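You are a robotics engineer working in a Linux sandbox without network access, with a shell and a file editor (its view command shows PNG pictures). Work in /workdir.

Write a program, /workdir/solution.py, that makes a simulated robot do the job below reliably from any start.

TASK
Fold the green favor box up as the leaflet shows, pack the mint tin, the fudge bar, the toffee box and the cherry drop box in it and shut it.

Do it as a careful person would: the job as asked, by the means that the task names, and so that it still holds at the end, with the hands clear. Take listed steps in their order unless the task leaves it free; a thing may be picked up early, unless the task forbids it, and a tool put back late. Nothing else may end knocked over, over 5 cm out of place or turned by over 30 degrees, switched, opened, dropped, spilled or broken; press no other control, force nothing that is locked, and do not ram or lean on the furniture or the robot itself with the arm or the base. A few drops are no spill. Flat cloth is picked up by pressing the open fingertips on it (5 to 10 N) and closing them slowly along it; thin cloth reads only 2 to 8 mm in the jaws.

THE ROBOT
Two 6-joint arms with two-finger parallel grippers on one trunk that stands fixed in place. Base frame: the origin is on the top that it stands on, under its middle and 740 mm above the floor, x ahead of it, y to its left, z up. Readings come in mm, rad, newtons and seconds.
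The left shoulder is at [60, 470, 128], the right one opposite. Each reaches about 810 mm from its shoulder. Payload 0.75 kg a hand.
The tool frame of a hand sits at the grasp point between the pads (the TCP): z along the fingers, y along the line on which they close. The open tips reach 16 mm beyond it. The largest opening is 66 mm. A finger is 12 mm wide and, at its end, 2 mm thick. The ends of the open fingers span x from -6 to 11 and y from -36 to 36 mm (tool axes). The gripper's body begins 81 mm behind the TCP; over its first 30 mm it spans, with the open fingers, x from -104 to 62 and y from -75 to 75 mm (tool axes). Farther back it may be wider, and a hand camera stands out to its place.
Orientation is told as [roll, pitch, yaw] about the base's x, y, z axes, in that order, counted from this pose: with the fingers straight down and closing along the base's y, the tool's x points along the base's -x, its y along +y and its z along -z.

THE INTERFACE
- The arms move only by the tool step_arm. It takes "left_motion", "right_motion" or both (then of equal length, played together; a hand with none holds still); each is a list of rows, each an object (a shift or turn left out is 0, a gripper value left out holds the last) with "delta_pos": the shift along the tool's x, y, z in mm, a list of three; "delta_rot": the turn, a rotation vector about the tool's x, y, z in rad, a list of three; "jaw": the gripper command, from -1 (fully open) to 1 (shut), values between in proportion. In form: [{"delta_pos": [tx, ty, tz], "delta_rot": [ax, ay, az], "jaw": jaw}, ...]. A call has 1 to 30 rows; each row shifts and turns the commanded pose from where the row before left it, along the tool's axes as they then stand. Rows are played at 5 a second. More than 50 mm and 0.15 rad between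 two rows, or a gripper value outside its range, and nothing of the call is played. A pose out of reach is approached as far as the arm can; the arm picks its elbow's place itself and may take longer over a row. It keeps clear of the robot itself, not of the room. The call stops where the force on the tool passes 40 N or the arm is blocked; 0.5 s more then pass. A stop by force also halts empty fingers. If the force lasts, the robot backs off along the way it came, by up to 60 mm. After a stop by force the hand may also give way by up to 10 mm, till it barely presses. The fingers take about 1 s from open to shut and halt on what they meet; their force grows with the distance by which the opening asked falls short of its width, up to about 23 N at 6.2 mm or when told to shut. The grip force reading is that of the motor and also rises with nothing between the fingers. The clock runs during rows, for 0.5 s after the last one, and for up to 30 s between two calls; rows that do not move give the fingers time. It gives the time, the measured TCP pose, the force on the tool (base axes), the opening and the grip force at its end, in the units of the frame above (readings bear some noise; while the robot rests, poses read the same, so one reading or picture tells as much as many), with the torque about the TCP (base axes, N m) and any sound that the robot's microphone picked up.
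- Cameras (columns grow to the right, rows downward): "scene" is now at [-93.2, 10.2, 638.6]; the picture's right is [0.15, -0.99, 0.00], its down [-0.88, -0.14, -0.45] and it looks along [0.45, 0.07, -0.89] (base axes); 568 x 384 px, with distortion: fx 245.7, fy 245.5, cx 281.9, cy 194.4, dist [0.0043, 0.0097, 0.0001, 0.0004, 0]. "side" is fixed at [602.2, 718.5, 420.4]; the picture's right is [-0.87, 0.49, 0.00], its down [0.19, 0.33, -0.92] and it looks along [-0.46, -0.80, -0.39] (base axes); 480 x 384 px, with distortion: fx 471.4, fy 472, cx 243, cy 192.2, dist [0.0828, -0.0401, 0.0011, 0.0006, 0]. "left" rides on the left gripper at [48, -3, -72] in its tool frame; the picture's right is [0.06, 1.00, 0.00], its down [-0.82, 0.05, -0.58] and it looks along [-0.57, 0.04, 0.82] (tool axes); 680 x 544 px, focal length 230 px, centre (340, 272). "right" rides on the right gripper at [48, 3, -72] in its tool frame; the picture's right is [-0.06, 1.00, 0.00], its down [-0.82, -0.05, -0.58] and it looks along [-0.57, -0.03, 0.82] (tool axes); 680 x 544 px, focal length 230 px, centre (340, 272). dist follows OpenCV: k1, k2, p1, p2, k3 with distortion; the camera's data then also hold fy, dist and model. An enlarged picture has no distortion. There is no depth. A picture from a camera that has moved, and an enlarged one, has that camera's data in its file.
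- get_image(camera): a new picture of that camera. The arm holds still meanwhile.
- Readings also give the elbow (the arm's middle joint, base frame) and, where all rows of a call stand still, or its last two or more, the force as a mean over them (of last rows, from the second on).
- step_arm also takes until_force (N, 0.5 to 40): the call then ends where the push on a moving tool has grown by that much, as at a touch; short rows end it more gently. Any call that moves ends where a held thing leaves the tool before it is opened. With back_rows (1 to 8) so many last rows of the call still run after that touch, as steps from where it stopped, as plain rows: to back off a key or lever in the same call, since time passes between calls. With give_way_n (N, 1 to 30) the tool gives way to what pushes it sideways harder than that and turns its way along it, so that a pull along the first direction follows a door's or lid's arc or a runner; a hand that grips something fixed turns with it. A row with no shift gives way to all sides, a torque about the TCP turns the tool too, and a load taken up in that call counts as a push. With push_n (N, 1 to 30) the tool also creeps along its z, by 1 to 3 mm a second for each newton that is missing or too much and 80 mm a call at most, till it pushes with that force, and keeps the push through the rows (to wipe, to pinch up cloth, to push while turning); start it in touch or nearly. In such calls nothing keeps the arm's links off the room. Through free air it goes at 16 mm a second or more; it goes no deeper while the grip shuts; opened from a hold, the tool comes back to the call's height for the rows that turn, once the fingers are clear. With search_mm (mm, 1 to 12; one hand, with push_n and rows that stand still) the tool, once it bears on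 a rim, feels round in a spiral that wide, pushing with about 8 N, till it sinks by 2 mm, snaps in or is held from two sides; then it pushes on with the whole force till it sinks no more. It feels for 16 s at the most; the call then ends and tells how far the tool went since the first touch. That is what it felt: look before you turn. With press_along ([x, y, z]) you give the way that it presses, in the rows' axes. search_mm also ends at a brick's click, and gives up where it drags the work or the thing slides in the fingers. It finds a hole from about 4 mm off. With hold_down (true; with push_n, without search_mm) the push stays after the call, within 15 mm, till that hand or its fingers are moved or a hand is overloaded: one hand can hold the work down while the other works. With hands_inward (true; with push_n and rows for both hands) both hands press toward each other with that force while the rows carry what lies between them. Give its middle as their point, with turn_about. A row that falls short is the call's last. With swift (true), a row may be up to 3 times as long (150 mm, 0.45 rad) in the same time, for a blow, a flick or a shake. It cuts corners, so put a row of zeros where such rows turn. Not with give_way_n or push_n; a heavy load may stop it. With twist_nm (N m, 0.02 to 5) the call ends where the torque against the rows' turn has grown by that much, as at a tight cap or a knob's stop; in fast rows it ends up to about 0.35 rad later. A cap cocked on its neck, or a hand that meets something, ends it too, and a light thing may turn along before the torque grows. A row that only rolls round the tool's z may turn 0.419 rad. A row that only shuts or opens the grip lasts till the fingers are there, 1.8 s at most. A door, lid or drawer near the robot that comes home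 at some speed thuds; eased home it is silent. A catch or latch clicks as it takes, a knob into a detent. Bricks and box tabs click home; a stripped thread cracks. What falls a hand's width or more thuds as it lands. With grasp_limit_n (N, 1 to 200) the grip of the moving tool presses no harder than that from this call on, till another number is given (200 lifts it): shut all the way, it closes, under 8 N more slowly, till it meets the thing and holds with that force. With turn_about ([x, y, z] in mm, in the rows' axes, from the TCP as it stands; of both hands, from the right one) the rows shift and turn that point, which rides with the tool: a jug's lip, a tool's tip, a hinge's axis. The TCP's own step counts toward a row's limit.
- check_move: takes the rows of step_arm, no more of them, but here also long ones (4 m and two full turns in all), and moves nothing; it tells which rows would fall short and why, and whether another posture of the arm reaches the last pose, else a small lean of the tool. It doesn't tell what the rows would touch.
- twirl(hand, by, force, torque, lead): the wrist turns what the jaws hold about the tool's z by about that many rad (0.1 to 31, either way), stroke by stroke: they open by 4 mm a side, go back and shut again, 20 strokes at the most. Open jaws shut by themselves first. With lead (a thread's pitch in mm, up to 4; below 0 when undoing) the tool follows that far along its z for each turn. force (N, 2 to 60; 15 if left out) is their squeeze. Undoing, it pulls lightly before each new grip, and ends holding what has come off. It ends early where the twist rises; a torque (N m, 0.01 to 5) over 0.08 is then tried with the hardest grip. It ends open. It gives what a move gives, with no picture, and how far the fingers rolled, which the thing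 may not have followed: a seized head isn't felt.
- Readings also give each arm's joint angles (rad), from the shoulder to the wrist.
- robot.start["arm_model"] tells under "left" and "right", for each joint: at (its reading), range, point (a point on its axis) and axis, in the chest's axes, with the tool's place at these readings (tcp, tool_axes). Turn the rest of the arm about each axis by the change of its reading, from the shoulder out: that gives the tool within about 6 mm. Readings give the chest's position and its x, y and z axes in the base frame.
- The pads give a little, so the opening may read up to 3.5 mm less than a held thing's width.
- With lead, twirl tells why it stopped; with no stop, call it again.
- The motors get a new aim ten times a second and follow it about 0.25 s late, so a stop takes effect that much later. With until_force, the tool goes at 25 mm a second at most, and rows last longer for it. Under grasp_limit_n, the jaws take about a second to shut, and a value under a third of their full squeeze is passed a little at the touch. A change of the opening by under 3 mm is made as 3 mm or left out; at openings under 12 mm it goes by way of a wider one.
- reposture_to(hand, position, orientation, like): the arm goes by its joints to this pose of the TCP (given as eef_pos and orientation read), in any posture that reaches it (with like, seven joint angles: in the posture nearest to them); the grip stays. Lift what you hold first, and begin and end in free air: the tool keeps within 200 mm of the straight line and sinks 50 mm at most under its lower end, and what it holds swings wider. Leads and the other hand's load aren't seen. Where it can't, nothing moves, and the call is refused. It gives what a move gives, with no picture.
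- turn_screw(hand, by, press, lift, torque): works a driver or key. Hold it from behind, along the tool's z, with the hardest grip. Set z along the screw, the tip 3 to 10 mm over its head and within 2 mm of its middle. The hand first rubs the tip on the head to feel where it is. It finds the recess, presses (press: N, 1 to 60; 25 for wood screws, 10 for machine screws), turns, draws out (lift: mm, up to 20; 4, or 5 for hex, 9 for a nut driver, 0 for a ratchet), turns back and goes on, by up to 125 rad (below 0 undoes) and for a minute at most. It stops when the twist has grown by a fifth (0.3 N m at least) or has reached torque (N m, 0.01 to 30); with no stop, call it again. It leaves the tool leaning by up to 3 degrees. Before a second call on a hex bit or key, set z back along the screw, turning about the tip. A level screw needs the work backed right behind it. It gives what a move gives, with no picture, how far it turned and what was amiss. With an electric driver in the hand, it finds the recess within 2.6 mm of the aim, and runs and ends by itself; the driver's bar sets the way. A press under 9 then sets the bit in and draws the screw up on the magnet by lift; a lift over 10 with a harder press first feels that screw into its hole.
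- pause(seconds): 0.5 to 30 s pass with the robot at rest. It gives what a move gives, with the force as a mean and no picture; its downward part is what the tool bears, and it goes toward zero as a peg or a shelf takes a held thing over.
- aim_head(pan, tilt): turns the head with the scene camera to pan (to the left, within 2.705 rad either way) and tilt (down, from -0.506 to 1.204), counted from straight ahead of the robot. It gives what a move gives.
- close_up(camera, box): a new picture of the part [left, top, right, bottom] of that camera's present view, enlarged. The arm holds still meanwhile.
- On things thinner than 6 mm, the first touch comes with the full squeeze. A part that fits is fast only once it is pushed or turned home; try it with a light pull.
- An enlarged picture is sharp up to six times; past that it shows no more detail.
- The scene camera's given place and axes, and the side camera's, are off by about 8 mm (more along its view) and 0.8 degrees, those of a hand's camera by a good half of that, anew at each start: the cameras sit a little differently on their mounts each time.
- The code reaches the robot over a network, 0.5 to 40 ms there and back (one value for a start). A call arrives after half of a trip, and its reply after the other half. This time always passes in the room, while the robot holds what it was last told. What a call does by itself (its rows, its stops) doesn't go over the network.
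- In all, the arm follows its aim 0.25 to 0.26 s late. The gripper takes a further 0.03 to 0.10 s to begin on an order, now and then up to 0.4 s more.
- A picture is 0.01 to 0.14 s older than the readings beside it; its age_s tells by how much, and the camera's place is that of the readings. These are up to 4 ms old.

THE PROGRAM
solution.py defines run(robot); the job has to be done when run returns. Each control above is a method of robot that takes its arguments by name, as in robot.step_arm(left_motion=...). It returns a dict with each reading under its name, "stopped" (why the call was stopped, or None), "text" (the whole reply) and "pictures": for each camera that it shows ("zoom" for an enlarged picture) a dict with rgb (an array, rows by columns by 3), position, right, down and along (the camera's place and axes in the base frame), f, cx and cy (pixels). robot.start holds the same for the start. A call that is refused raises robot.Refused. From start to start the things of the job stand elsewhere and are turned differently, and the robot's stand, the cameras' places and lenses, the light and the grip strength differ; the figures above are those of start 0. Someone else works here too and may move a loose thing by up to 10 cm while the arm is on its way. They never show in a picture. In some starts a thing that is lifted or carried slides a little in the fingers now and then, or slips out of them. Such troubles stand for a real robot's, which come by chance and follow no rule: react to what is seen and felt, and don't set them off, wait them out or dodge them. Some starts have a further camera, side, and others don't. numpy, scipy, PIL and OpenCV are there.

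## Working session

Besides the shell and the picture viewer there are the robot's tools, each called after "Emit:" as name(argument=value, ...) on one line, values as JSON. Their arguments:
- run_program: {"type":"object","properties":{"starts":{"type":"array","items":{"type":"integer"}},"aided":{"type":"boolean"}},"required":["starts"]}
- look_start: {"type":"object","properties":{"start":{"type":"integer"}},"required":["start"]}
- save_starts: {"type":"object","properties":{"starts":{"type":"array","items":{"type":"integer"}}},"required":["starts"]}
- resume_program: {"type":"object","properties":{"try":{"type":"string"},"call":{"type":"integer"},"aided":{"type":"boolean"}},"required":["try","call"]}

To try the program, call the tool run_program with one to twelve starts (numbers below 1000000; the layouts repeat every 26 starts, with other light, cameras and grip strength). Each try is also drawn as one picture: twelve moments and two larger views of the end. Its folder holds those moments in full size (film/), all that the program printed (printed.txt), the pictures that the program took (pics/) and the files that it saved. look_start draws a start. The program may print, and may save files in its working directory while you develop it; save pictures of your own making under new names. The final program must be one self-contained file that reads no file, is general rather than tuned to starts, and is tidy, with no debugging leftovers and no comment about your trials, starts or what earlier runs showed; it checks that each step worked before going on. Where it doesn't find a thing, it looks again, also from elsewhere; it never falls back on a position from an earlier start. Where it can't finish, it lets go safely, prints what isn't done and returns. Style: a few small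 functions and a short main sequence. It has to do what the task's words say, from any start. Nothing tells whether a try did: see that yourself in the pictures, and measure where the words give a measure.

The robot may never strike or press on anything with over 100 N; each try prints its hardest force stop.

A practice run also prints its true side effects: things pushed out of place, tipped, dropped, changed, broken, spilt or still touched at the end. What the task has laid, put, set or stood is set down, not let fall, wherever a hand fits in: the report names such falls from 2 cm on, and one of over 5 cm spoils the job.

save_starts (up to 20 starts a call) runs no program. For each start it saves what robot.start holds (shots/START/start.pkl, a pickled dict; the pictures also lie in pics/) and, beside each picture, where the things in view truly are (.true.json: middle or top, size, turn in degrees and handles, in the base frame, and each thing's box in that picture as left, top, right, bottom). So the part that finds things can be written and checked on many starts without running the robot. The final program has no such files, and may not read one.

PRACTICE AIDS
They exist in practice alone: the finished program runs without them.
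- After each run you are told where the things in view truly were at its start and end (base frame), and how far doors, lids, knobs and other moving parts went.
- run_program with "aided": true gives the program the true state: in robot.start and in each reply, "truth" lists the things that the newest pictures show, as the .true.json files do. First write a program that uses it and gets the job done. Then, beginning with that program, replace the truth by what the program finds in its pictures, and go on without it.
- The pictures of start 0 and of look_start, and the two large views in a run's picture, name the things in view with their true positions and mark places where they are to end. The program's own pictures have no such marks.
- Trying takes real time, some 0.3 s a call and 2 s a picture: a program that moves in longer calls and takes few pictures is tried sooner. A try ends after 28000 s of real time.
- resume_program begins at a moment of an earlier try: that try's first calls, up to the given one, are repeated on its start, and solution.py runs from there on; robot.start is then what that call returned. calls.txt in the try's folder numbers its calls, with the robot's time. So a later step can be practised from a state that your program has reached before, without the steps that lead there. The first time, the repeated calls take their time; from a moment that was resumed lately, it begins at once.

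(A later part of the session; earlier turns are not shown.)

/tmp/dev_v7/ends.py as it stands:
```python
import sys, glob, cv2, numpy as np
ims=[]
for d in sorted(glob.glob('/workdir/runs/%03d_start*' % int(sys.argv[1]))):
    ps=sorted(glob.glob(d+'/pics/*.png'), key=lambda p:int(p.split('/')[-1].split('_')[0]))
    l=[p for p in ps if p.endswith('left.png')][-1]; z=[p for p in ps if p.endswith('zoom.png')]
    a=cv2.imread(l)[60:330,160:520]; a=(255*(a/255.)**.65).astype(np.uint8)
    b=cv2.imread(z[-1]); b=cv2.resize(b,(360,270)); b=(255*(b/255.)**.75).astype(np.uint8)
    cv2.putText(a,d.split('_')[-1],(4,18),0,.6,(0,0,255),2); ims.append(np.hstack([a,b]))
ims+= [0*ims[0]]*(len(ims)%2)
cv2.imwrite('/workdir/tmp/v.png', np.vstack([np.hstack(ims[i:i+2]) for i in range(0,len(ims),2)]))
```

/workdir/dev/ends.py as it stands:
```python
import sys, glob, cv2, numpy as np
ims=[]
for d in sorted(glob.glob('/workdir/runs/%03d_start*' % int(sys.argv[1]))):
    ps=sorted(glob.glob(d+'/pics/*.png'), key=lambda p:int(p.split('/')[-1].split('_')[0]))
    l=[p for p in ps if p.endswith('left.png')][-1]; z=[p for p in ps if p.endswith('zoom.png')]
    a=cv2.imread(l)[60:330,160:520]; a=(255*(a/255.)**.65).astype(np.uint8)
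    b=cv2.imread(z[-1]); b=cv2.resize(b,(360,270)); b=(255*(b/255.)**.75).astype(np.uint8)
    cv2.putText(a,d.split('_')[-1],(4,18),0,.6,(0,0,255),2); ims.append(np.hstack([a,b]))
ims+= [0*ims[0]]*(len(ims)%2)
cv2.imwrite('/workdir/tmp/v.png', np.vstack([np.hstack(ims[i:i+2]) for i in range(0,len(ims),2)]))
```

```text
truly, parts that move: green favor box right wall top turns from 90 (shut) to 0 (open) degrees: 0 at the start, 0 to 98.3 on the way, 91.2 at the end; green favor box right outer wall turns from 90 (shut) to 0 (open) degrees: -0 at the start, -0 to 90.5 on the way, 89.5 at the end; green favor box right inner wall turns from 90 (shut) to 0 (open) degrees: 0 at the start, 0 to 110.3 on the way, 88.1 at the end; green favor box right front ear turns from 90 (shut) to 0 (open) degrees: -0 at the start, -33.9 to 150.5 on the way, 89.5 at the end; green favor box left front ear turns from 90 (shut) to 0 (open) degrees: -0 at the start, -33.9 to 154.1 on the way, 89.5 at the end; green favor box right back ear turns from 90 (shut) to 0 (open) degrees: 0 at the start, -73.6 to 153.5 on the way, 89.5 at the end; green favor box front wall turns from 90 (shut) to 0 (open) degrees: 0 at the start, 0 to 148.2 on the way, 89 at the end; green favor box left outer wall turns from 90 (shut) to 0 (open) degrees: -0 at the start, -0 to 90.5 on the way, 89.5 at the end
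Trouble: the cherry drop box had to be drawn clear first
The box is folded, packed and shut.

start 846341: the program ran to its end; ended at 817 s after 565 calls; force stops 0; side effects: none; picture: runs/097_start846341/film.png
truly, at the start (base frame, mm): green favor box middle [195.0, -5.0, 2.0], turned 80.0 degrees; mint tin middle [272.0, -215.0, 9.0], turned 153.0 degrees; green favor box inside top [192.0, -4.0, 3.0], turned 80.0 degrees; fudge bar middle [155.0, -314.0, 9.0], turned 8.0 degrees; toffee box middle [312.0, 154.0, 9.0], turned 130.0 degrees; cherry drop box middle [275.0, 250.0, 9.0], turned 166.0 degrees; green favor box left front ear middle [255.0, -130.0, 2.0], turned to -0.0 degrees (shut 90.0, open 0.0); green favor box left outer wall middle [176.0, -123.0, 2.0], turned to -0.0 degrees (shut 90.0, open 0.0); green favor box front wall middle [275.0, -18.0, 2.0], turned to 0.0 degrees (shut 90.0, open 0.0); green favor box left wall top middle [171.0, -153.0, 2.0], turned to -0.0 degrees (shut 90.0, open 0.0); green favor box right front ear middle [292.0, 94.0, 2.0], turned to -0.0 degrees (shut 90.0, open 0.0); green favor box left inner wall middle [166.0, -181.0, 2.0], turned to -0.0 degrees (shut 90.0, open 0.0); green favor box right wall top middle [220.0, 143.0, 2.0], turned to 0.0 degrees (shut 90.0, open 0.0); green favor box right outer wall middle [215.0, 114.0, 2.0], turned to -0.0 degrees (shut 90.0, open 0.0); green favor box right inner wall middle [225.0, 172.0, 2.0], turned to 0.0 degrees (shut 90.0, open 0.0); green favor box left back ear middle [99.0, -104.0, 2.0], turned to 0.0 degrees (shut 90.0, open 0.0)
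truly, at the end (base frame, mm): green favor box middle [251.0, -1.0, 2.0], turned -94.0 degrees; mint tin middle [279.0, -49.0, 12.0], turned 86.0 degrees; green favor box inside top [255.0, -1.0, 3.0], turned -94.0 degrees; fudge bar middle [288.0, 32.0, 12.0], turned -94.0 degrees; toffee box middle [245.0, 40.0, 12.0], turned 87.0 degrees; cherry drop box middle [236.0, -39.0, 12.0], turned -94.0 degrees; green favor box left wall top middle [258.0, 89.0, 55.0], turned to 89.5 degrees (shut 90.0, open 0.0); green favor box right wall top middle [244.0, -91.0, 54.0], turned to 91.5 degrees (shut 90.0, open 0.0); green favor box left outer wall middle [258.0, 92.0, 28.0], turned to 89.5 degrees (shut 90.0, open 0.0); green favor box right back ear middle [274.0, -93.0, 26.0], turned to 89.5 degrees (shut 90.0, open 0.0); green favor box right outer wall middle [244.0, -94.0, 28.0], turned to 89.5 degrees (shut 90.0, open 0.0); green favor box left back ear middle [287.0, 87.0, 26.0], turned to 89.5 degrees (shut 90.0, open 0.0); green favor box left inner wall middle [257.0, 85.0, 29.0], turned to 89.7 degrees (shut 90.0, open 0.0); green favor box left lid wing middle [257.0, 81.0, 34.0], turned to 88.8 degrees (shut 90.0, open 0.0); green favor box right inner wall middle [244.0, -87.0, 28.0], turned to 87.8 degrees (shut 90.0, open 0.0); green favor box right lid wing middle [245.0, -83.0, 34.0], turned to 88.7 degrees (shut 90.0, open 0.0)
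truly, parts that move: green favor box left front ear turns from 90 (shut) to 0 (open) degrees: -0 at the start, -40.4 to 153.7 on the way, 89.5 at the end; green favor box left outer wall turns from 90 (shut) to 0 (open) degrees: -0 at the start, -0 to 90.5 on the way, 89.5 at the end; green favor box front wall turns from 90 (shut) to 0 (open) degrees: 0 at the start, 0 to 149.8 on the way, 89.1 at the end; green favor box left wall top turns from 90 (shut) to 0 (open) degrees: -0 at the start, -0 to 98.2 on the way, 89.5 at the end; green favor box right front ear turns from 90 (shut) to 0 (open) degrees: -0 at the start, -40.4 to 157.1 on the way, 89.5 at the end; green favor box left inner wall turns from 90 (shut) to 0 (open) degrees: -0 at the start, -0 to 108.8 on the way, 89.7 at the end; green favor box right wall top turns from 90 (shut) to 0 (open) degrees: 0 at the start, 0 to 98.7 on the way, 91.5 at the end; green favor box right outer wall turns from 90 (shut) to 0 (open) degrees: -0 at the start, -0 to 90.5 on the way, 89.5 at the end
Trouble: the fudge bar had to be drawn clear first
Trouble: the fudge bar had to be drawn clear first
The box is folded, packed and shut.

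start 836937: the program ran to its end; ended at 823 s after 540 calls; force stops 0; side effects: none; picture: runs/097_start836937/film.png
truly, at the start (base frame, mm): green favor box middle [212.0, 28.0, 2.0], turned 61.0 degrees; mint tin middle [13.0, -240.0, 9.0], turned -44.0 degrees; green favor box inside top [209.0, 30.0, 3.0], turned 61.0 degrees; fudge bar middle [330.0, -248.0, 9.0], turned 132.0 degrees; toffee box middle [280.0, 373.0, 9.0], turned 145.0 degrees; cherry drop box middle [172.0, 253.0, 9.0], turned -110.0 degrees; green favor box front wall middle [283.0, -10.0, 2.0], turned to 0.0 degrees (shut 90.0, open 0.0); green favor box left front ear middle [227.0, -109.0, 2.0], turned to -0.0 degrees (shut 90.0, open 0.0); green favor box right inner wall middle [298.0, 185.0, 2.0], turned to 0.0 degrees (shut 90.0, open 0.0); green favor box right wall top middle [284.0, 160.0, 2.0], turned to 0.0 degrees (shut 90.0, open 0.0); green favor box left outer wall middle [154.0, -77.0, 2.0], turned to -0.0 degrees (shut 90.0, open 0.0); green favor box right front ear middle [336.0, 90.0, 2.0], turned to -0.0 degrees (shut 90.0, open 0.0); green favor box left wall top middle [140.0, -103.0, 2.0], turned to 0.0 degrees (shut 90.0, open 0.0); green favor box right outer wall middle [270.0, 133.0, 2.0], turned to -0.0 degrees (shut 90.0, open 0.0); green favor box left inner wall middle [126.0, -129.0, 2.0], turned to 0.0 degrees (shut 90.0, open 0.0); green favor box right back ear middle [197.0, 166.0, 2.0], turned to 0.0 degrees (shut 90.0, open 0.0)
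truly, at the end (base frame, mm): green favor box middle [233.0, 8.0, 2.0], turned -92.0 degrees; mint tin middle [264.0, -37.0, 12.0], turned -92.0 degrees; green favor box inside top [237.0, 8.0, 3.0], turned -92.0 degrees; fudge bar middle [270.0, 41.0, 12.0], turned 88.0 degrees; toffee box middle [228.0, 50.0, 12.0], turned 88.0 degrees; cherry drop box middle [221.0, -29.0, 12.0], turned -92.0 degrees; green favor box left wall top middle [237.0, 98.0, 55.0], turned to 90.7 degrees (shut 90.0, open 0.0); green favor box left outer wall middle [237.0, 102.0, 28.0], turned to 89.5 degrees (shut 90.0, open 0.0); green favor box right wall top middle [230.0, -82.0, 55.0], turned to 91.0 degrees (shut 90.0, open 0.0); green favor box left back ear middle [267.0, 97.0, 26.0], turned to 89.5 degrees (shut 90.0, open 0.0); green favor box left inner wall middle [237.0, 94.0, 28.0], turned to 88.6 degrees (shut 90.0, open 0.0); green favor box left lid wing middle [236.0, 91.0, 34.0], turned to 88.7 degrees (shut 90.0, open 0.0); green favor box left front ear middle [206.0, 99.0, 27.0], turned to 89.5 degrees (shut 90.0, open 0.0); green favor box right back ear middle [259.0, -83.0, 26.0], turned to 89.5 degrees (shut 90.0, open 0.0); green favor box right outer wall middle [230.0, -85.0, 28.0], turned to 89.5 degrees (shut 90.0, open 0.0); green favor box right inner wall middle [230.0, -78.0, 28.0], turned to 88.2 degrees (shut 90.0, open 0.0)
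truly, parts that move: green favor box front wall turns from 90 (shut) to 0 (open) degrees: 0 at the start, 0 to 147.2 on the way, 89 at the end; green favor box left front ear turns from 90 (shut) to 0 (open) degrees: -0 at the start, -29.6 to 151 on the way, 89.5 at the end; green favor box right inner wall turns from 90 (shut) to 0 (open) degrees: 0 at the start, 0 to 109.8 on the way, 88.2 at the end; green favor box right wall top turns from 90 (shut) to 0 (open) degrees: 0 at the start, 0 to 98.8 on the way, 91 at the end; green favor box left outer wall turns from 90 (shut) to 0 (open) degrees: -0 at the start, -0 to 90.4 on the way, 89.5 at the end; green favor box right front ear turns from 90 (shut) to 0 (open) degrees: -0 at the start, -29.6 to 154.9 on the way, 89.5 at the end; green favor box left wall top turns from 90 (shut) to 0 (open) degrees: 0 at the start, 0 to 98.9 on the way, 90.7 at the end; green favor box right outer wall turns from 90 (shut) to 0 (open) degrees: -0 at the start, -0 to 90.5 on the way, 89.5 at the end
Trouble: the fudge bar is not where it was
The box is folded, packed and shut.

start 263141: the program ran to its end; ended at 891 s after 602 calls; force stops 0; side effects: none; picture: runs/097_start263141/film.png
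truly, at the start (base frame, mm): green favor box middle [171.0, -18.0, 2.0], turned 118.0 degrees; mint tin middle [160.0, -354.0, 9.0], turned -51.0 degrees; green favor box inside top [167.0, -20.0, 3.0], turned 118.0 degrees; fudge bar middle [67.0, -242.0, 9.0], turned 9.0 degrees; toffee box middle [97.0, 300.0, 9.0], turned 151.0 degrees; cherry drop box middle [275.0, 328.0, 9.0], turned 121.0 degrees; green favor box left front ear middle [293.0, -82.0, 2.0], turned to -0.0 degrees (shut 90.0, open 0.0); green favor box left inner wall middle [254.0, -177.0, 2.0], turned to 0.0 degrees (shut 90.0, open 0.0); green favor box left wall top middle [240.0, -151.0, 2.0], turned to 0.0 degrees (shut 90.0, open 0.0); green favor box left outer wall middle [226.0, -125.0, 2.0], turned to -0.0 degrees (shut 90.0, open 0.0); green favor box front wall middle [242.0, 19.0, 2.0], turned to 0.0 degrees (shut 90.0, open 0.0); green favor box right front ear middle [188.0, 119.0, 2.0], turned to -0.0 degrees (shut 90.0, open 0.0); green favor box left back ear middle [153.0, -156.0, 2.0], turned to 0.0 degrees (shut 90.0, open 0.0); green favor box right outer wall middle [115.0, 88.0, 2.0], turned to -0.0 degrees (shut 90.0, open 0.0); green favor box right wall top middle [101.0, 115.0, 2.0], turned to 0.0 degrees (shut 90.0, open 0.0); green favor box right inner wall middle [88.0, 140.0, 2.0], turned to 0.0 degrees (shut 90.0, open 0.0)
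truly, at the end (base frame, mm): green favor box middle [241.0, 1.0, 2.0], turned -94.0 degrees; mint tin middle [270.0, -43.0, 12.0], turned -94.0 degrees; green favor box inside top [245.0, 0.0, 3.0], turned -94.0 degrees; fudge bar middle [279.0, 31.0, 12.0], turned 86.0 degrees; toffee box middle [236.0, 42.0, 12.0], turned 86.0 degrees; cherry drop box middle [226.0, -39.0, 12.0], turned 86.0 degrees; green favor box left wall top middle [248.0, 91.0, 55.0], turned to 91.0 degrees (shut 90.0, open 0.0); green favor box right wall top middle [235.0, -89.0, 55.0], turned to 90.3 degrees (shut 90.0, open 0.0); green favor box left outer wall middle [248.0, 94.0, 28.0], turned to 89.5 degrees (shut 90.0, open 0.0); green favor box right back ear middle [264.0, -91.0, 26.0], turned to 89.5 degrees (shut 90.0, open 0.0); green favor box left back ear middle [278.0, 88.0, 26.0], turned to 89.5 degrees (shut 90.0, open 0.0); green favor box right outer wall middle [234.0, -92.0, 28.0], turned to 89.5 degrees (shut 90.0, open 0.0); green favor box left inner wall middle [248.0, 87.0, 28.0], turned to 88.2 degrees (shut 90.0, open 0.0); green favor box left lid wing middle [248.0, 83.0, 33.0], turned to 88.8 degrees (shut 90.0, open 0.0); green favor box left front ear middle [217.0, 93.0, 27.0], turned to 89.5 degrees (shut 90.0, open 0.0); green favor box right inner wall middle [235.0, -85.0, 29.0], turned to 89.0 degrees (shut 90.0, open 0.0)
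truly, parts that move: green favor box left front ear turns from 90 (shut) to 0 (open) degrees: -0 at the start, -41.8 to 159.4 on the way, 89.5 at the end; green favor box left inner wall turns from 90 (shut) to 0 (open) degrees: 0 at the start, 0 to 100.1 on the way, 88.2 at the end; green favor box left wall top turns from 90 (shut) to 0 (open) degrees: 0 at the start, 0 to 98.9 on the way, 91 at the end; green favor box left outer wall turns from 90 (shut) to 0 (open) degrees: -0 at the start, -0 to 90.5 on the way, 89.5 at the end; green favor box front wall turns from 90 (shut) to 0 (open) degrees: 0 at the start, 0 to 150.1 on the way, 89.4 at the end; green favor box right front ear turns from 90 (shut) to 0 (open) degrees: -0 at the start, -41.8 to 154.2 on the way, 89.5 at the end; green favor box left back ear turns from 90 (shut) to 0 (open) degrees: 0 at the start, -38.5 to 148.2 on the way, 89.5 at the end; green favor box right outer wall turns from 90 (shut) to 0 (open) degrees: -0 at the start, -0.1 to 90.5 on the way, 89.5 at the end
Trouble: the mint tin had to be drawn clear first
Trouble: the toffee box had to be drawn clear first
The box is folded, packed and shut.

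start 508435: the program ran to its end; ended at 756 s after 500 calls; force stops 0; side effects: none; picture: runs/097_start508435/film.png
truly, at the start (base frame, mm): green favor box middle [274.0, 98.0, 2.0], turned 115.0 degrees; mint tin middle [182.0, -308.0, 9.0], turned 54.0 degrees; green favor box inside top [271.0, 96.0, 3.0], turned 115.0 degrees; fudge bar middle [301.0, -346.0, 9.0], turned -158.0 degrees; toffee box middle [295.0, 372.0, 9.0], turned -5.0 degrees; cherry drop box middle [77.0, 316.0, 9.0], turned 61.0 degrees; green favor box left back ear middle [251.0, -38.0, 2.0], turned to 0.0 degrees (shut 90.0, open 0.0); green favor box left wall top middle [338.0, -37.0, 2.0], turned to 0.0 degrees (shut 90.0, open 0.0); green favor box left inner wall middle [351.0, -64.0, 2.0], turned to 0.0 degrees (shut 90.0, open 0.0); green favor box right front ear middle [297.0, 234.0, 2.0], turned to -0.0 degrees (shut 90.0, open 0.0); green favor box front wall middle [347.0, 132.0, 2.0], turned to 0.0 degrees (shut 90.0, open 0.0); green favor box left outer wall middle [326.0, -10.0, 2.0], turned to -0.0 degrees (shut 90.0, open 0.0); green favor box left lid wing middle [172.0, -62.0, 2.0], turned to 0.0 degrees (shut 90.0, open 0.0); green favor box right outer wall middle [223.0, 207.0, 2.0], turned to -0.0 degrees (shut 90.0, open 0.0); green favor box left front ear middle [394.0, 29.0, 2.0], turned to -0.0 degrees (shut 90.0, open 0.0); green favor box right wall top middle [210.0, 234.0, 2.0], turned to 0.0 degrees (shut 90.0, open 0.0)
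truly, at the end (base frame, mm): green favor box middle [237.0, 4.0, 2.0], turned -93.0 degrees; mint tin middle [267.0, -40.0, 12.0], turned 87.0 degrees; green favor box inside top [241.0, 4.0, 3.0], turned -93.0 degrees; fudge bar middle [274.0, 37.0, 12.0], turned -93.0 degrees; toffee box middle [230.0, 46.0, 12.0], turned -93.0 degrees; cherry drop box middle [224.0, -31.0, 12.0], turned 87.0 degrees; green favor box left wall top middle [242.0, 94.0, 55.0], turned to 90.2 degrees (shut 90.0, open 0.0); green favor box right wall top middle [232.0, -86.0, 55.0], turned to 89.2 degrees (shut 90.0, open 0.0); green favor box left outer wall middle [242.0, 97.0, 28.0], turned to 89.5 degrees (shut 90.0, open 0.0); green favor box left back ear middle [272.0, 92.0, 26.0], turned to 89.5 degrees (shut 90.0, open 0.0); green favor box left inner wall middle [242.0, 90.0, 29.0], turned to 89.1 degrees (shut 90.0, open 0.0); green favor box left lid wing middle [242.0, 86.0, 33.0], turned to 88.8 degrees (shut 90.0, open 0.0); green favor box right back ear middle [262.0, -88.0, 26.0], turned to 89.5 degrees (shut 90.0, open 0.0); green favor box right outer wall middle [232.0, -89.0, 28.0], turned to 89.5 degrees (shut 90.0, open 0.0); green favor box left front ear middle [211.0, 96.0, 27.0], turned to 89.5 degrees (shut 90.0, open 0.0); green favor box right inner wall middle [232.0, -82.0, 29.0], turned to 90.1 degrees (shut 90.0, open 0.0)
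truly, parts that move: green favor box left back ear turns from 90 (shut) to 0 (open) degrees: 0 at the start, -41.6 to 152.1 on the way, 89.5 at the end; green favor box left wall top turns from 90 (shut) to 0 (open) degrees: 0 at the start, 0 to 98.9 on the way, 90.2 at the end; green favor box left inner wall turns from 90 (shut) to 0 (open) degrees: 0 at the start, 0 to 109.6 on the way, 89.1 at the end; green favor box right front ear turns from 90 (shut) to 0 (open) degrees: -0 at the start, -38.4 to 152.8 on the way, 89.5 at the end; green favor box front wall turns from 90 (shut) to 0 (open) degrees: 0 at the start, 0 to 149.3 on the way, 89 at the end; green favor box left outer wall turns from 90 (shut) to 0 (open) degrees: -0 at the start, -0.1 to 90.5 on the way, 89.5 at the end; green favor box left lid wing turns from 90 (shut) to 0 (open) degrees: 0 at the start, 0 to 112.2 on the way, 88.8 at the end; green favor box right outer wall turns from 90 (shut) to 0 (open) degrees: -0 at the start, -0 to 90.5 on the way, 89.5 at the end
Trouble: the cherry drop box had to be drawn clear first
The box is folded, packed and shut.

start 547823: the program ran to its end; ended at 811 s after 541 calls; force stops 0; side effects: none; picture: runs/097_start547823/film.png
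truly, at the start (base frame, mm): green favor box middle [242.0, -32.0, 2.0], turned 100.0 degrees; mint tin middle [195.0, -305.0, 9.0], turned -110.0 degrees; green favor box inside top [238.0, -33.0, 3.0], turned 100.0 degrees; fudge bar middle [255.0, -413.0, 9.0], turned 9.0 degrees; toffee box middle [164.0, 260.0, 9.0], turned -3.0 degrees; cherry drop box middle [268.0, 266.0, 9.0], turned 169.0 degrees; green favor box right front ear middle [300.0, 94.0, 2.0], turned to -0.0 degrees (shut 90.0, open 0.0); green favor box front wall middle [321.0, -18.0, 2.0], turned to 0.0 degrees (shut 90.0, open 0.0); green favor box right outer wall middle [221.0, 86.0, 2.0], turned to -0.0 degrees (shut 90.0, open 0.0); green favor box right wall top middle [216.0, 116.0, 2.0], turned to 0.0 degrees (shut 90.0, open 0.0); green favor box right inner wall middle [211.0, 145.0, 2.0], turned to 0.0 degrees (shut 90.0, open 0.0); green favor box right back ear middle [144.0, 66.0, 2.0], turned to 0.0 degrees (shut 90.0, open 0.0); green favor box left front ear middle [339.0, -130.0, 2.0], turned to -0.0 degrees (shut 90.0, open 0.0); green favor box left inner wall middle [273.0, -208.0, 2.0], turned to 0.0 degrees (shut 90.0, open 0.0); green favor box back wall middle [162.0, -46.0, 2.0], turned to -0.0 degrees (shut 90.0, open 0.0); green favor box left wall top middle [268.0, -179.0, 2.0], turned to 0.0 degrees (shut 90.0, open 0.0)
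truly, at the end (base frame, mm): green favor box middle [236.0, -2.0, 2.0], turned -94.0 degrees; mint tin middle [265.0, -50.0, 12.0], turned -93.0 degrees; green favor box inside top [240.0, -2.0, 3.0], turned -94.0 degrees; fudge bar middle [273.0, 30.0, 12.0], turned 86.0 degrees; toffee box middle [229.0, 45.0, 12.0], turned -94.0 degrees; cherry drop box middle [223.0, -41.0, 12.0], turned -92.0 degrees; green favor box left wall top middle [242.0, 88.0, 55.0], turned to 90.2 degrees (shut 90.0, open 0.0); green favor box right wall top middle [231.0, -92.0, 55.0], turned to 90.4 degrees (shut 90.0, open 0.0); green favor box right back ear middle [261.0, -94.0, 26.0], turned to 89.5 degrees (shut 90.0, open 0.0); green favor box left outer wall middle [242.0, 91.0, 28.0], turned to 89.5 degrees (shut 90.0, open 0.0); green favor box right outer wall middle [231.0, -95.0, 28.0], turned to 89.5 degrees (shut 90.0, open 0.0); green favor box left back ear middle [272.0, 86.0, 26.0], turned to 89.5 degrees (shut 90.0, open 0.0); green favor box left inner wall middle [242.0, 84.0, 29.0], turned to 89.1 degrees (shut 90.0, open 0.0); green favor box left lid wing middle [242.0, 80.0, 33.0], turned to 88.8 degrees (shut 90.0, open 0.0); green favor box right inner wall middle [231.0, -88.0, 28.0], turned to 88.8 degrees (shut 90.0, open 0.0); green favor box right lid wing middle [232.0, -84.0, 33.0], turned to 88.8 degrees (shut 90.0, open 0.0)
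truly, parts that move: green favor box right front ear turns from 90 (shut) to 0 (open) degrees: -0 at the start, -54.1 to 154.2 on the way, 89.5 at the end; green favor box front wall turns from 90 (shut) to 0 (open) degrees: 0 at the start, 0 to 153.6 on the way, 89.3 at the end; green favor box right outer wall turns from 90 (shut) to 0 (open) degrees: -0 at the start, -0 to 90.5 on the way, 89.5 at the end; green favor box right wall top turns from 90 (shut) to 0 (open) degrees: 0 at the start, 0 to 98.5 on the way, 90.4 at the end; green favor box right inner wall turns from 90 (shut) to 0 (open) degrees: 0 at the start, 0 to 107.8 on the way, 88.8 at the end; green favor box right back ear turns from 90 (shut) to 0 (open) degrees: 0 at the start, -74.5 to 152.6 on the way, 89.5 at the end; green favor box left front ear turns from 90 (shut) to 0 (open) degrees: -0 at the start, -54.1 to 155.7 on the way, 89.5 at the end; green favor box left inner wall turns from 90 (shut) to 0 (open) degrees: 0 at the start, 0 to 109 on the way, 89.1 at the end
Trouble: a move was stopped: stopped in row 1 (right hand): the held thing left the tool; the commanded pose is now the measured one
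The box is folded, packed and shut.

start 239646: the program ran to its end; ended at 805 s after 542 calls; force stops 0; side effects: none; picture: runs/097_start239646/film.png
truly, at the start (base frame, mm): green favor box middle [177.0, -7.0, 2.0], turned 73.0 degrees; mint tin middle [242.0, -267.0, 9.0], turned 24.0 degrees; green favor box inside top [173.0, -6.0, 3.0], turned 73.0 degrees; fudge bar middle [23.0, -182.0, 9.0], turned -178.0 degrees; toffee box middle [217.0, 301.0, 9.0], turned 11.0 degrees; cherry drop box middle [102.0, 346.0, 9.0], turned 11.0 degrees; green favor box front wall middle [254.0, -30.0, 2.0], turned to 0.0 degrees (shut 90.0, open 0.0); green favor box left front ear middle [220.0, -138.0, 2.0], turned to -0.0 degrees (shut 90.0, open 0.0); green favor box right inner wall middle [228.0, 165.0, 2.0], turned to 0.0 degrees (shut 90.0, open 0.0); green favor box right front ear middle [285.0, 79.0, 2.0], turned to -0.0 degrees (shut 90.0, open 0.0); green favor box right wall top middle [220.0, 137.0, 2.0], turned to 0.0 degrees (shut 90.0, open 0.0); green favor box right outer wall middle [211.0, 108.0, 2.0], turned to -0.0 degrees (shut 90.0, open 0.0); green favor box left outer wall middle [143.0, -122.0, 2.0], turned to -0.0 degrees (shut 90.0, open 0.0); green favor box left wall top middle [134.0, -150.0, 2.0], turned to 0.0 degrees (shut 90.0, open 0.0); green favor box right back ear middle [133.0, 125.0, 2.0], turned to 0.0 degrees (shut 90.0, open 0.0); green favor box left inner wall middle [126.0, -178.0, 2.0], turned to 0.0 degrees (shut 90.0, open 0.0)
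truly, at the end (base frame, mm): green favor box middle [245.0, 3.0, 2.0], turned -91.0 degrees; mint tin middle [276.0, -43.0, 12.0], turned 89.0 degrees; green favor box inside top [249.0, 3.0, 3.0], turned -91.0 degrees; fudge bar middle [281.0, 39.0, 12.0], turned 89.0 degrees; toffee box middle [237.0, 45.0, 12.0], turned 91.0 degrees; cherry drop box middle [234.0, -32.0, 12.0], turned 89.0 degrees; green favor box left wall top middle [247.0, 93.0, 55.0], turned to 90.8 degrees (shut 90.0, open 0.0); green favor box right wall top middle [244.0, -87.0, 55.0], turned to 90.2 degrees (shut 90.0, open 0.0); green favor box left outer wall middle [248.0, 96.0, 28.0], turned to 89.5 degrees (shut 90.0, open 0.0); green favor box left back ear middle [277.0, 92.0, 26.0], turned to 89.5 degrees (shut 90.0, open 0.0); green favor box left inner wall middle [247.0, 89.0, 28.0], turned to 88.5 degrees (shut 90.0, open 0.0); green favor box left lid wing middle [247.0, 85.0, 33.0], turned to 88.8 degrees (shut 90.0, open 0.0); green favor box right back ear middle [273.0, -88.0, 26.0], turned to 89.5 degrees (shut 90.0, open 0.0); green favor box right outer wall middle [243.0, -91.0, 28.0], turned to 89.5 degrees (shut 90.0, open 0.0); green favor box left front ear middle [217.0, 94.0, 27.0], turned to 89.5 degrees (shut 90.0, open 0.0); green favor box right inner wall middle [244.0, -84.0, 29.0], turned to 89.0 degrees (shut 90.0, open 0.0)
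truly, parts that move: green favor box front wall turns from 90 (shut) to 0 (open) degrees: 0 at the start, 0 to 158.5 on the way, 89 at the end; green favor box left front ear turns from 90 (shut) to 0 (open) degrees: -0 at the start, -70.9 to 154.3 on the way, 89.5 at the end; green favor box right inner wall turns from 90 (shut) to 0 (open) degrees: 0 at the start, 0 to 109.7 on the way, 89 at the end; green favor box right front ear turns from 90 (shut) to 0 (open) degrees: -0 at the start, -70.9 to 156 on the way, 89.5 at the end; green favor box right wall top turns from 90 (shut) to 0 (open) degrees: 0 at the start, 0 to 99.1 on the way, 90.2 at the end; green favor box right outer wall turns from 90 (shut) to 0 (open) degrees: -0 at the start, -0 to 90.5 on the way, 89.5 at the end; green favor box left outer wall turns from 90 (shut) to 0 (open) degrees: -0 at the start, -0 to 90.5 on the way, 89.5 at the end; green favor box left wall top turns from 90 (shut) to 0 (open) degrees: 0 at the start, 0 to 99.2 on the way, 90.8 at the end
Trouble: the cherry drop box had to be drawn clear first
The box is folded, packed and shut.

start 627862: the program ran to its end; ended at 759 s after 486 calls; force stops 0; side effects: none; picture: runs/097_start627862/film.png
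truly, at the start (base frame, mm): green favor box middle [171.0, -24.0, 2.0], turned 108.0 degrees; mint tin middle [301.0, -195.0, 9.0], turned 86.0 degrees; green favor box inside top [167.0, -25.0, 3.0], turned 108.0 degrees; fudge bar middle [280.0, -336.0, 9.0], turned -74.0 degrees; toffee box middle [115.0, 265.0, 9.0], turned 100.0 degrees; cherry drop box middle [-1.0, 216.0, 9.0], turned -46.0 degrees; green favor box left front ear middle [281.0, -107.0, 2.0], turned to -0.0 degrees (shut 90.0, open 0.0); green favor box left inner wall middle [226.0, -194.0, 2.0], turned to 0.0 degrees (shut 90.0, open 0.0); green favor box left wall top middle [217.0, -166.0, 2.0], turned to 0.0 degrees (shut 90.0, open 0.0); green favor box left outer wall middle [208.0, -138.0, 2.0], turned to -0.0 degrees (shut 90.0, open 0.0); green favor box right front ear middle [211.0, 109.0, 2.0], turned to -0.0 degrees (shut 90.0, open 0.0); green favor box front wall middle [247.0, 1.0, 2.0], turned to -0.0 degrees (shut 90.0, open 0.0); green favor box right outer wall middle [133.0, 90.0, 2.0], turned to 0.0 degrees (shut 90.0, open 0.0); green favor box right wall top middle [124.0, 119.0, 2.0], turned to 0.0 degrees (shut 90.0, open 0.0); green favor box left back ear middle [131.0, -156.0, 2.0], turned to 0.0 degrees (shut 90.0, open 0.0); green favor box right inner wall middle [115.0, 146.0, 2.0], turned to 0.0 degrees (shut 90.0, open 0.0)
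truly, at the end (base frame, mm): green favor box middle [238.0, -1.0, 2.0], turned -94.0 degrees; mint tin middle [267.0, -48.0, 12.0], turned 86.0 degrees; green favor box inside top [242.0, -1.0, 3.0], turned -94.0 degrees; fudge bar middle [276.0, 34.0, 12.0], turned -95.0 degrees; toffee box middle [233.0, 43.0, 12.0], turned 86.0 degrees; cherry drop box middle [224.0, -37.0, 12.0], turned -93.0 degrees; green favor box left wall top middle [245.0, 89.0, 54.0], turned to 91.2 degrees (shut 90.0, open 0.0); green favor box right wall top middle [231.0, -91.0, 55.0], turned to 90.2 degrees (shut 90.0, open 0.0); green favor box left outer wall middle [245.0, 92.0, 28.0], turned to 89.5 degrees (shut 90.0, open 0.0); green favor box right back ear middle [261.0, -93.0, 26.0], turned to 89.5 degrees (shut 90.0, open 0.0); green favor box left back ear middle [275.0, 87.0, 26.0], turned to 89.5 degrees (shut 90.0, open 0.0); green favor box right outer wall middle [231.0, -94.0, 28.0], turned to 89.5 degrees (shut 90.0, open 0.0); green favor box left inner wall middle [245.0, 85.0, 28.0], turned to 88.1 degrees (shut 90.0, open 0.0); green favor box left lid wing middle [245.0, 81.0, 33.0], turned to 88.8 degrees (shut 90.0, open 0.0); green favor box left front ear middle [214.0, 91.0, 27.0], turned to 89.5 degrees (shut 90.0, open 0.0); green favor box right inner wall middle [232.0, -87.0, 29.0], turned to 89.1 degrees (shut 90.0, open 0.0)
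truly, parts that move: green favor box left front ear turns from 90 (shut) to 0 (open) degrees: -0 at the start, -28 to 153.4 on the way, 89.5 at the end; green favor box left inner wall turns from 90 (shut) to 0 (open) degrees: 0 at the start, 0 to 110.1 on the way, 88.1 at the end; green favor box left wall top turns from 90 (shut) to 0 (open) degrees: 0 at the start, 0 to 98.4 on the way, 91.2 at the end; green favor box left outer wall turns from 90 (shut) to 0 (open) degrees: -0 at the start, -0 to 90.5 on the way, 89.5 at the end; green favor box right front ear turns from 90 (shut) to 0 (open) degrees: -0 at the start, -28 to 153.9 on the way, 89.5 at the end; green favor box front wall turns from 90 (shut) to 0 (open) degrees: -0 at the start, -0 to 146.9 on the way, 89 at the end; green favor box right outer wall turns from 90 (shut) to 0 (open) degrees: 0 at the start, 0 to 90.4 on the way, 89.5 at the end; green favor box right wall top turns from 90 (shut) to 0 (open) degrees: 0 at the start, 0 to 99.1 on the way, 90.2 at the end
The box is folded, packed and shut.

start 375520: the program ran to its end; ended at 771 s after 506 calls; force stops 0; side effects: none; picture: runs/097_start375520/film.png
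truly, at the start (base frame, mm): green favor box middle [178.0, 5.0, 2.0], turned 67.0 degrees; mint tin middle [254.0, -356.0, 9.0], turned 57.0 degrees; green favor box inside top [174.0, 6.0, 3.0], turned 67.0 degrees; fudge bar middle [26.0, -249.0, 9.0], turned 147.0 degrees; toffee box middle [162.0, 310.0, 9.0], turned 91.0 degrees; cherry drop box middle [306.0, 250.0, 9.0], turned 17.0 degrees; green favor box right front ear middle [295.0, 78.0, 2.0], turned to -0.0 degrees (shut 90.0, open 0.0); green favor box right wall top middle [236.0, 143.0, 2.0], turned to 0.0 degrees (shut 90.0, open 0.0); green favor box right inner wall middle [248.0, 170.0, 2.0], turned to 0.0 degrees (shut 90.0, open 0.0); green favor box left front ear middle [207.0, -130.0, 2.0], turned to -0.0 degrees (shut 90.0, open 0.0); green favor box right outer wall middle [225.0, 115.0, 2.0], turned to -0.0 degrees (shut 90.0, open 0.0); green favor box front wall middle [252.0, -26.0, 2.0], turned to 0.0 degrees (shut 90.0, open 0.0); green favor box right back ear middle [149.0, 140.0, 2.0], turned to 0.0 degrees (shut 90.0, open 0.0); green favor box left outer wall middle [131.0, -106.0, 2.0], turned to -0.0 degrees (shut 90.0, open 0.0); green favor box left wall top middle [119.0, -133.0, 2.0], turned to 0.0 degrees (shut 90.0, open 0.0); green favor box left inner wall middle [108.0, -160.0, 2.0], turned to 0.0 degrees (shut 90.0, open 0.0)
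truly, at the end (base frame, mm): green favor box middle [234.0, 2.0, 2.0], turned -94.0 degrees; mint tin middle [262.0, -42.0, 12.0], turned 86.0 degrees; green favor box inside top [238.0, 1.0, 3.0], turned -94.0 degrees; fudge bar middle [271.0, 35.0, 12.0], turned 85.0 degrees; toffee box middle [229.0, 43.0, 12.0], turned 85.0 degrees; cherry drop box middle [220.0, -35.0, 12.0], turned 87.0 degrees; green favor box left wall top middle [241.0, 92.0, 55.0], turned to 89.1 degrees (shut 90.0, open 0.0); green favor box right wall top middle [227.0, -88.0, 54.0], turned to 91.1 degrees (shut 90.0, open 0.0); green favor box right back ear middle [257.0, -90.0, 26.0], turned to 89.5 degrees (shut 90.0, open 0.0); green favor box left outer wall middle [241.0, 95.0, 28.0], turned to 89.5 degrees (shut 90.0, open 0.0); green favor box left back ear middle [270.0, 89.0, 26.0], turned to 89.5 degrees (shut 90.0, open 0.0); green favor box right outer wall middle [227.0, -92.0, 28.0], turned to 89.5 degrees (shut 90.0, open 0.0); green favor box left inner wall middle [240.0, 88.0, 29.0], turned to 90.1 degrees (shut 90.0, open 0.0); green favor box left lid wing middle [240.0, 84.0, 33.0], turned to 88.8 degrees (shut 90.0, open 0.0); green favor box right inner wall middle [227.0, -84.0, 28.0], turned to 88.1 degrees (shut 90.0, open 0.0); green favor box left front ear middle [210.0, 94.0, 27.0], turned to 89.5 degrees (shut 90.0, open 0.0)
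truly, parts that move: green favor box right front ear turns from 90 (shut) to 0 (open) degrees: -0 at the start, -30.2 to 155.1 on the way, 89.5 at the end; green favor box right wall top turns from 90 (shut) to 0 (open) degrees: 0 at the start, 0 to 99.1 on the way, 91.1 at the end; green favor box right inner wall turns from 90 (shut) to 0 (open) degrees: 0 at the start, 0 to 108.9 on the way, 88.1 at the end; green favor box left front ear turns from 90 (shut) to 0 (open) degrees: -0 at the start, -30.2 to 153.6 on the way, 89.5 at the end; green favor box right outer wall turns from 90 (shut) to 0 (open) degrees: -0 at the start, -0 to 90.5 on the way, 89.5 at the end; green favor box front wall turns from 90 (shut) to 0 (open) degrees: 0 at the start, 0 to 147.4 on the way, 89 at the end; green favor box right back ear turns from 90 (shut) to 0 (open) degrees: 0 at the start, -61.2 to 151 on the way, 89.5 at the end; green favor box left outer wall turns from 90 (shut) to 0 (open) degrees: -0 at the start, -0 to 90.5 on the way, 89.5 at the end
The box is folded, packed and shut.

start 960999: the program ran to its end; ended at 793 s after 523 calls; force stops 0; side effects: none; picture: runs/097_start960999/film.png
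truly, at the start (base frame, mm): green favor box middle [226.0, -41.0, 2.0], turned 56.0 degrees; mint tin middle [203.0, -439.0, 9.0], turned -61.0 degrees; green favor box inside top [223.0, -39.0, 3.0], turned 56.0 degrees; fudge bar middle [126.0, -285.0, 9.0], turned 114.0 degrees; toffee box middle [197.0, 299.0, 9.0], turned -112.0 degrees; cherry drop box middle [301.0, 239.0, 9.0], turned -131.0 degrees; green favor box right wall top middle [311.0, 83.0, 2.0], turned to 0.0 degrees (shut 90.0, open 0.0); green favor box right inner wall middle [327.0, 107.0, 2.0], turned to 0.0 degrees (shut 90.0, open 0.0); green favor box right outer wall middle [294.0, 58.0, 2.0], turned to -0.0 degrees (shut 90.0, open 0.0); green favor box right front ear middle [356.0, 8.0, 2.0], turned to -0.0 degrees (shut 90.0, open 0.0); green favor box right back ear middle [225.0, 98.0, 2.0], turned to 0.0 degrees (shut 90.0, open 0.0); green favor box front wall middle [293.0, -86.0, 2.0], turned to 0.0 degrees (shut 90.0, open 0.0); green favor box left front ear middle [228.0, -179.0, 2.0], turned to -0.0 degrees (shut 90.0, open 0.0); green favor box back wall middle [160.0, 5.0, 2.0], turned to -0.0 degrees (shut 90.0, open 0.0); green favor box right lid wing middle [151.0, 133.0, 2.0], turned to 0.0 degrees (shut 90.0, open 0.0); green favor box left outer wall middle [159.0, -140.0, 2.0], turned to -0.0 degrees (shut 90.0, open 0.0)
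truly, at the end (base frame, mm): green favor box middle [227.0, -1.0, 2.0], turned -92.0 degrees; mint tin middle [257.0, -48.0, 12.0], turned -92.0 degrees; green favor box inside top [231.0, -1.0, 3.0], turned -92.0 degrees; fudge bar middle [263.0, 34.0, 12.0], turned 88.0 degrees; toffee box middle [218.0, 43.0, 12.0], turned -92.0 degrees; cherry drop box middle [213.0, -41.0, 12.0], turned -92.0 degrees; green favor box left wall top middle [230.0, 89.0, 55.0], turned to 88.9 degrees (shut 90.0, open 0.0); green favor box right wall top middle [224.0, -91.0, 55.0], turned to 89.4 degrees (shut 90.0, open 0.0); green favor box left back ear middle [260.0, 88.0, 26.0], turned to 89.5 degrees (shut 90.0, open 0.0); green favor box left outer wall middle [230.0, 93.0, 28.0], turned to 89.5 degrees (shut 90.0, open 0.0); green favor box right back ear middle [253.0, -92.0, 26.0], turned to 89.5 degrees (shut 90.0, open 0.0); green favor box right outer wall middle [223.0, -94.0, 28.0], turned to 89.5 degrees (shut 90.0, open 0.0); green favor box left inner wall middle [230.0, 85.0, 29.0], turned to 90.3 degrees (shut 90.0, open 0.0); green favor box left lid wing middle [230.0, 81.0, 33.0], turned to 88.8 degrees (shut 90.0, open 0.0); green favor box right inner wall middle [224.0, -87.0, 29.0], turned to 89.8 degrees (shut 90.0, open 0.0); green favor box right lid wing middle [224.0, -83.0, 33.0], turned to 88.8 degrees (shut 90.0, open 0.0)
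truly, parts that move: green favor box right wall top turns from 90 (shut) to 0 (open) degrees: 0 at the start, 0 to 98.8 on the way, 89.4 at the end; green favor box right inner wall turns from 90 (shut) to 0 (open) degrees: 0 at the start, 0 to 109.7 on the way, 89.8 at the end; green favor box right outer wall turns from 90 (shut) to 0 (open) degrees: -0 at the start, -0 to 90.5 on the way, 89.5 at the end; green favor box right front ear turns from 90 (shut) to 0 (open) degrees: -0 at the start, -37.6 to 157.1 on the way, 89.5 at the end; green favor box right back ear turns from 90 (shut) to 0 (open) degrees: 0 at the start, -69.8 to 150 on the way, 89.5 at the end; green favor box front wall turns from 90 (shut) to 0 (open) degrees: 0 at the start, 0 to 149.1 on the way, 89 at the end; green favor box left front ear turns from 90 (shut) to 0 (open) degrees: -0 at the start, -37.6 to 155.6 on the way, 89.5 at the end; green favor box back wall turns from 90 (shut) to 0 (open) degrees: -0 at the start, -0 to 158.2 on the way, 91.4 at the end
Trouble: the mint tin had to be drawn clear first
The box is folded, packed and shut.
```

```bash
cd /workdir && cmp solution.py /tmp/final_v9.py && echo same && python3 dev/ends.py 097 && ls runs | tail -15
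```

```text
same
094_start97743
095_start559238
096_start559238
097_start126466
097_start162069
097_start239646
097_start263141
097_start375520
097_start508435
097_start547823
097_start559238
097_start627862
097_start836937
097_start846341
097_start960999
```

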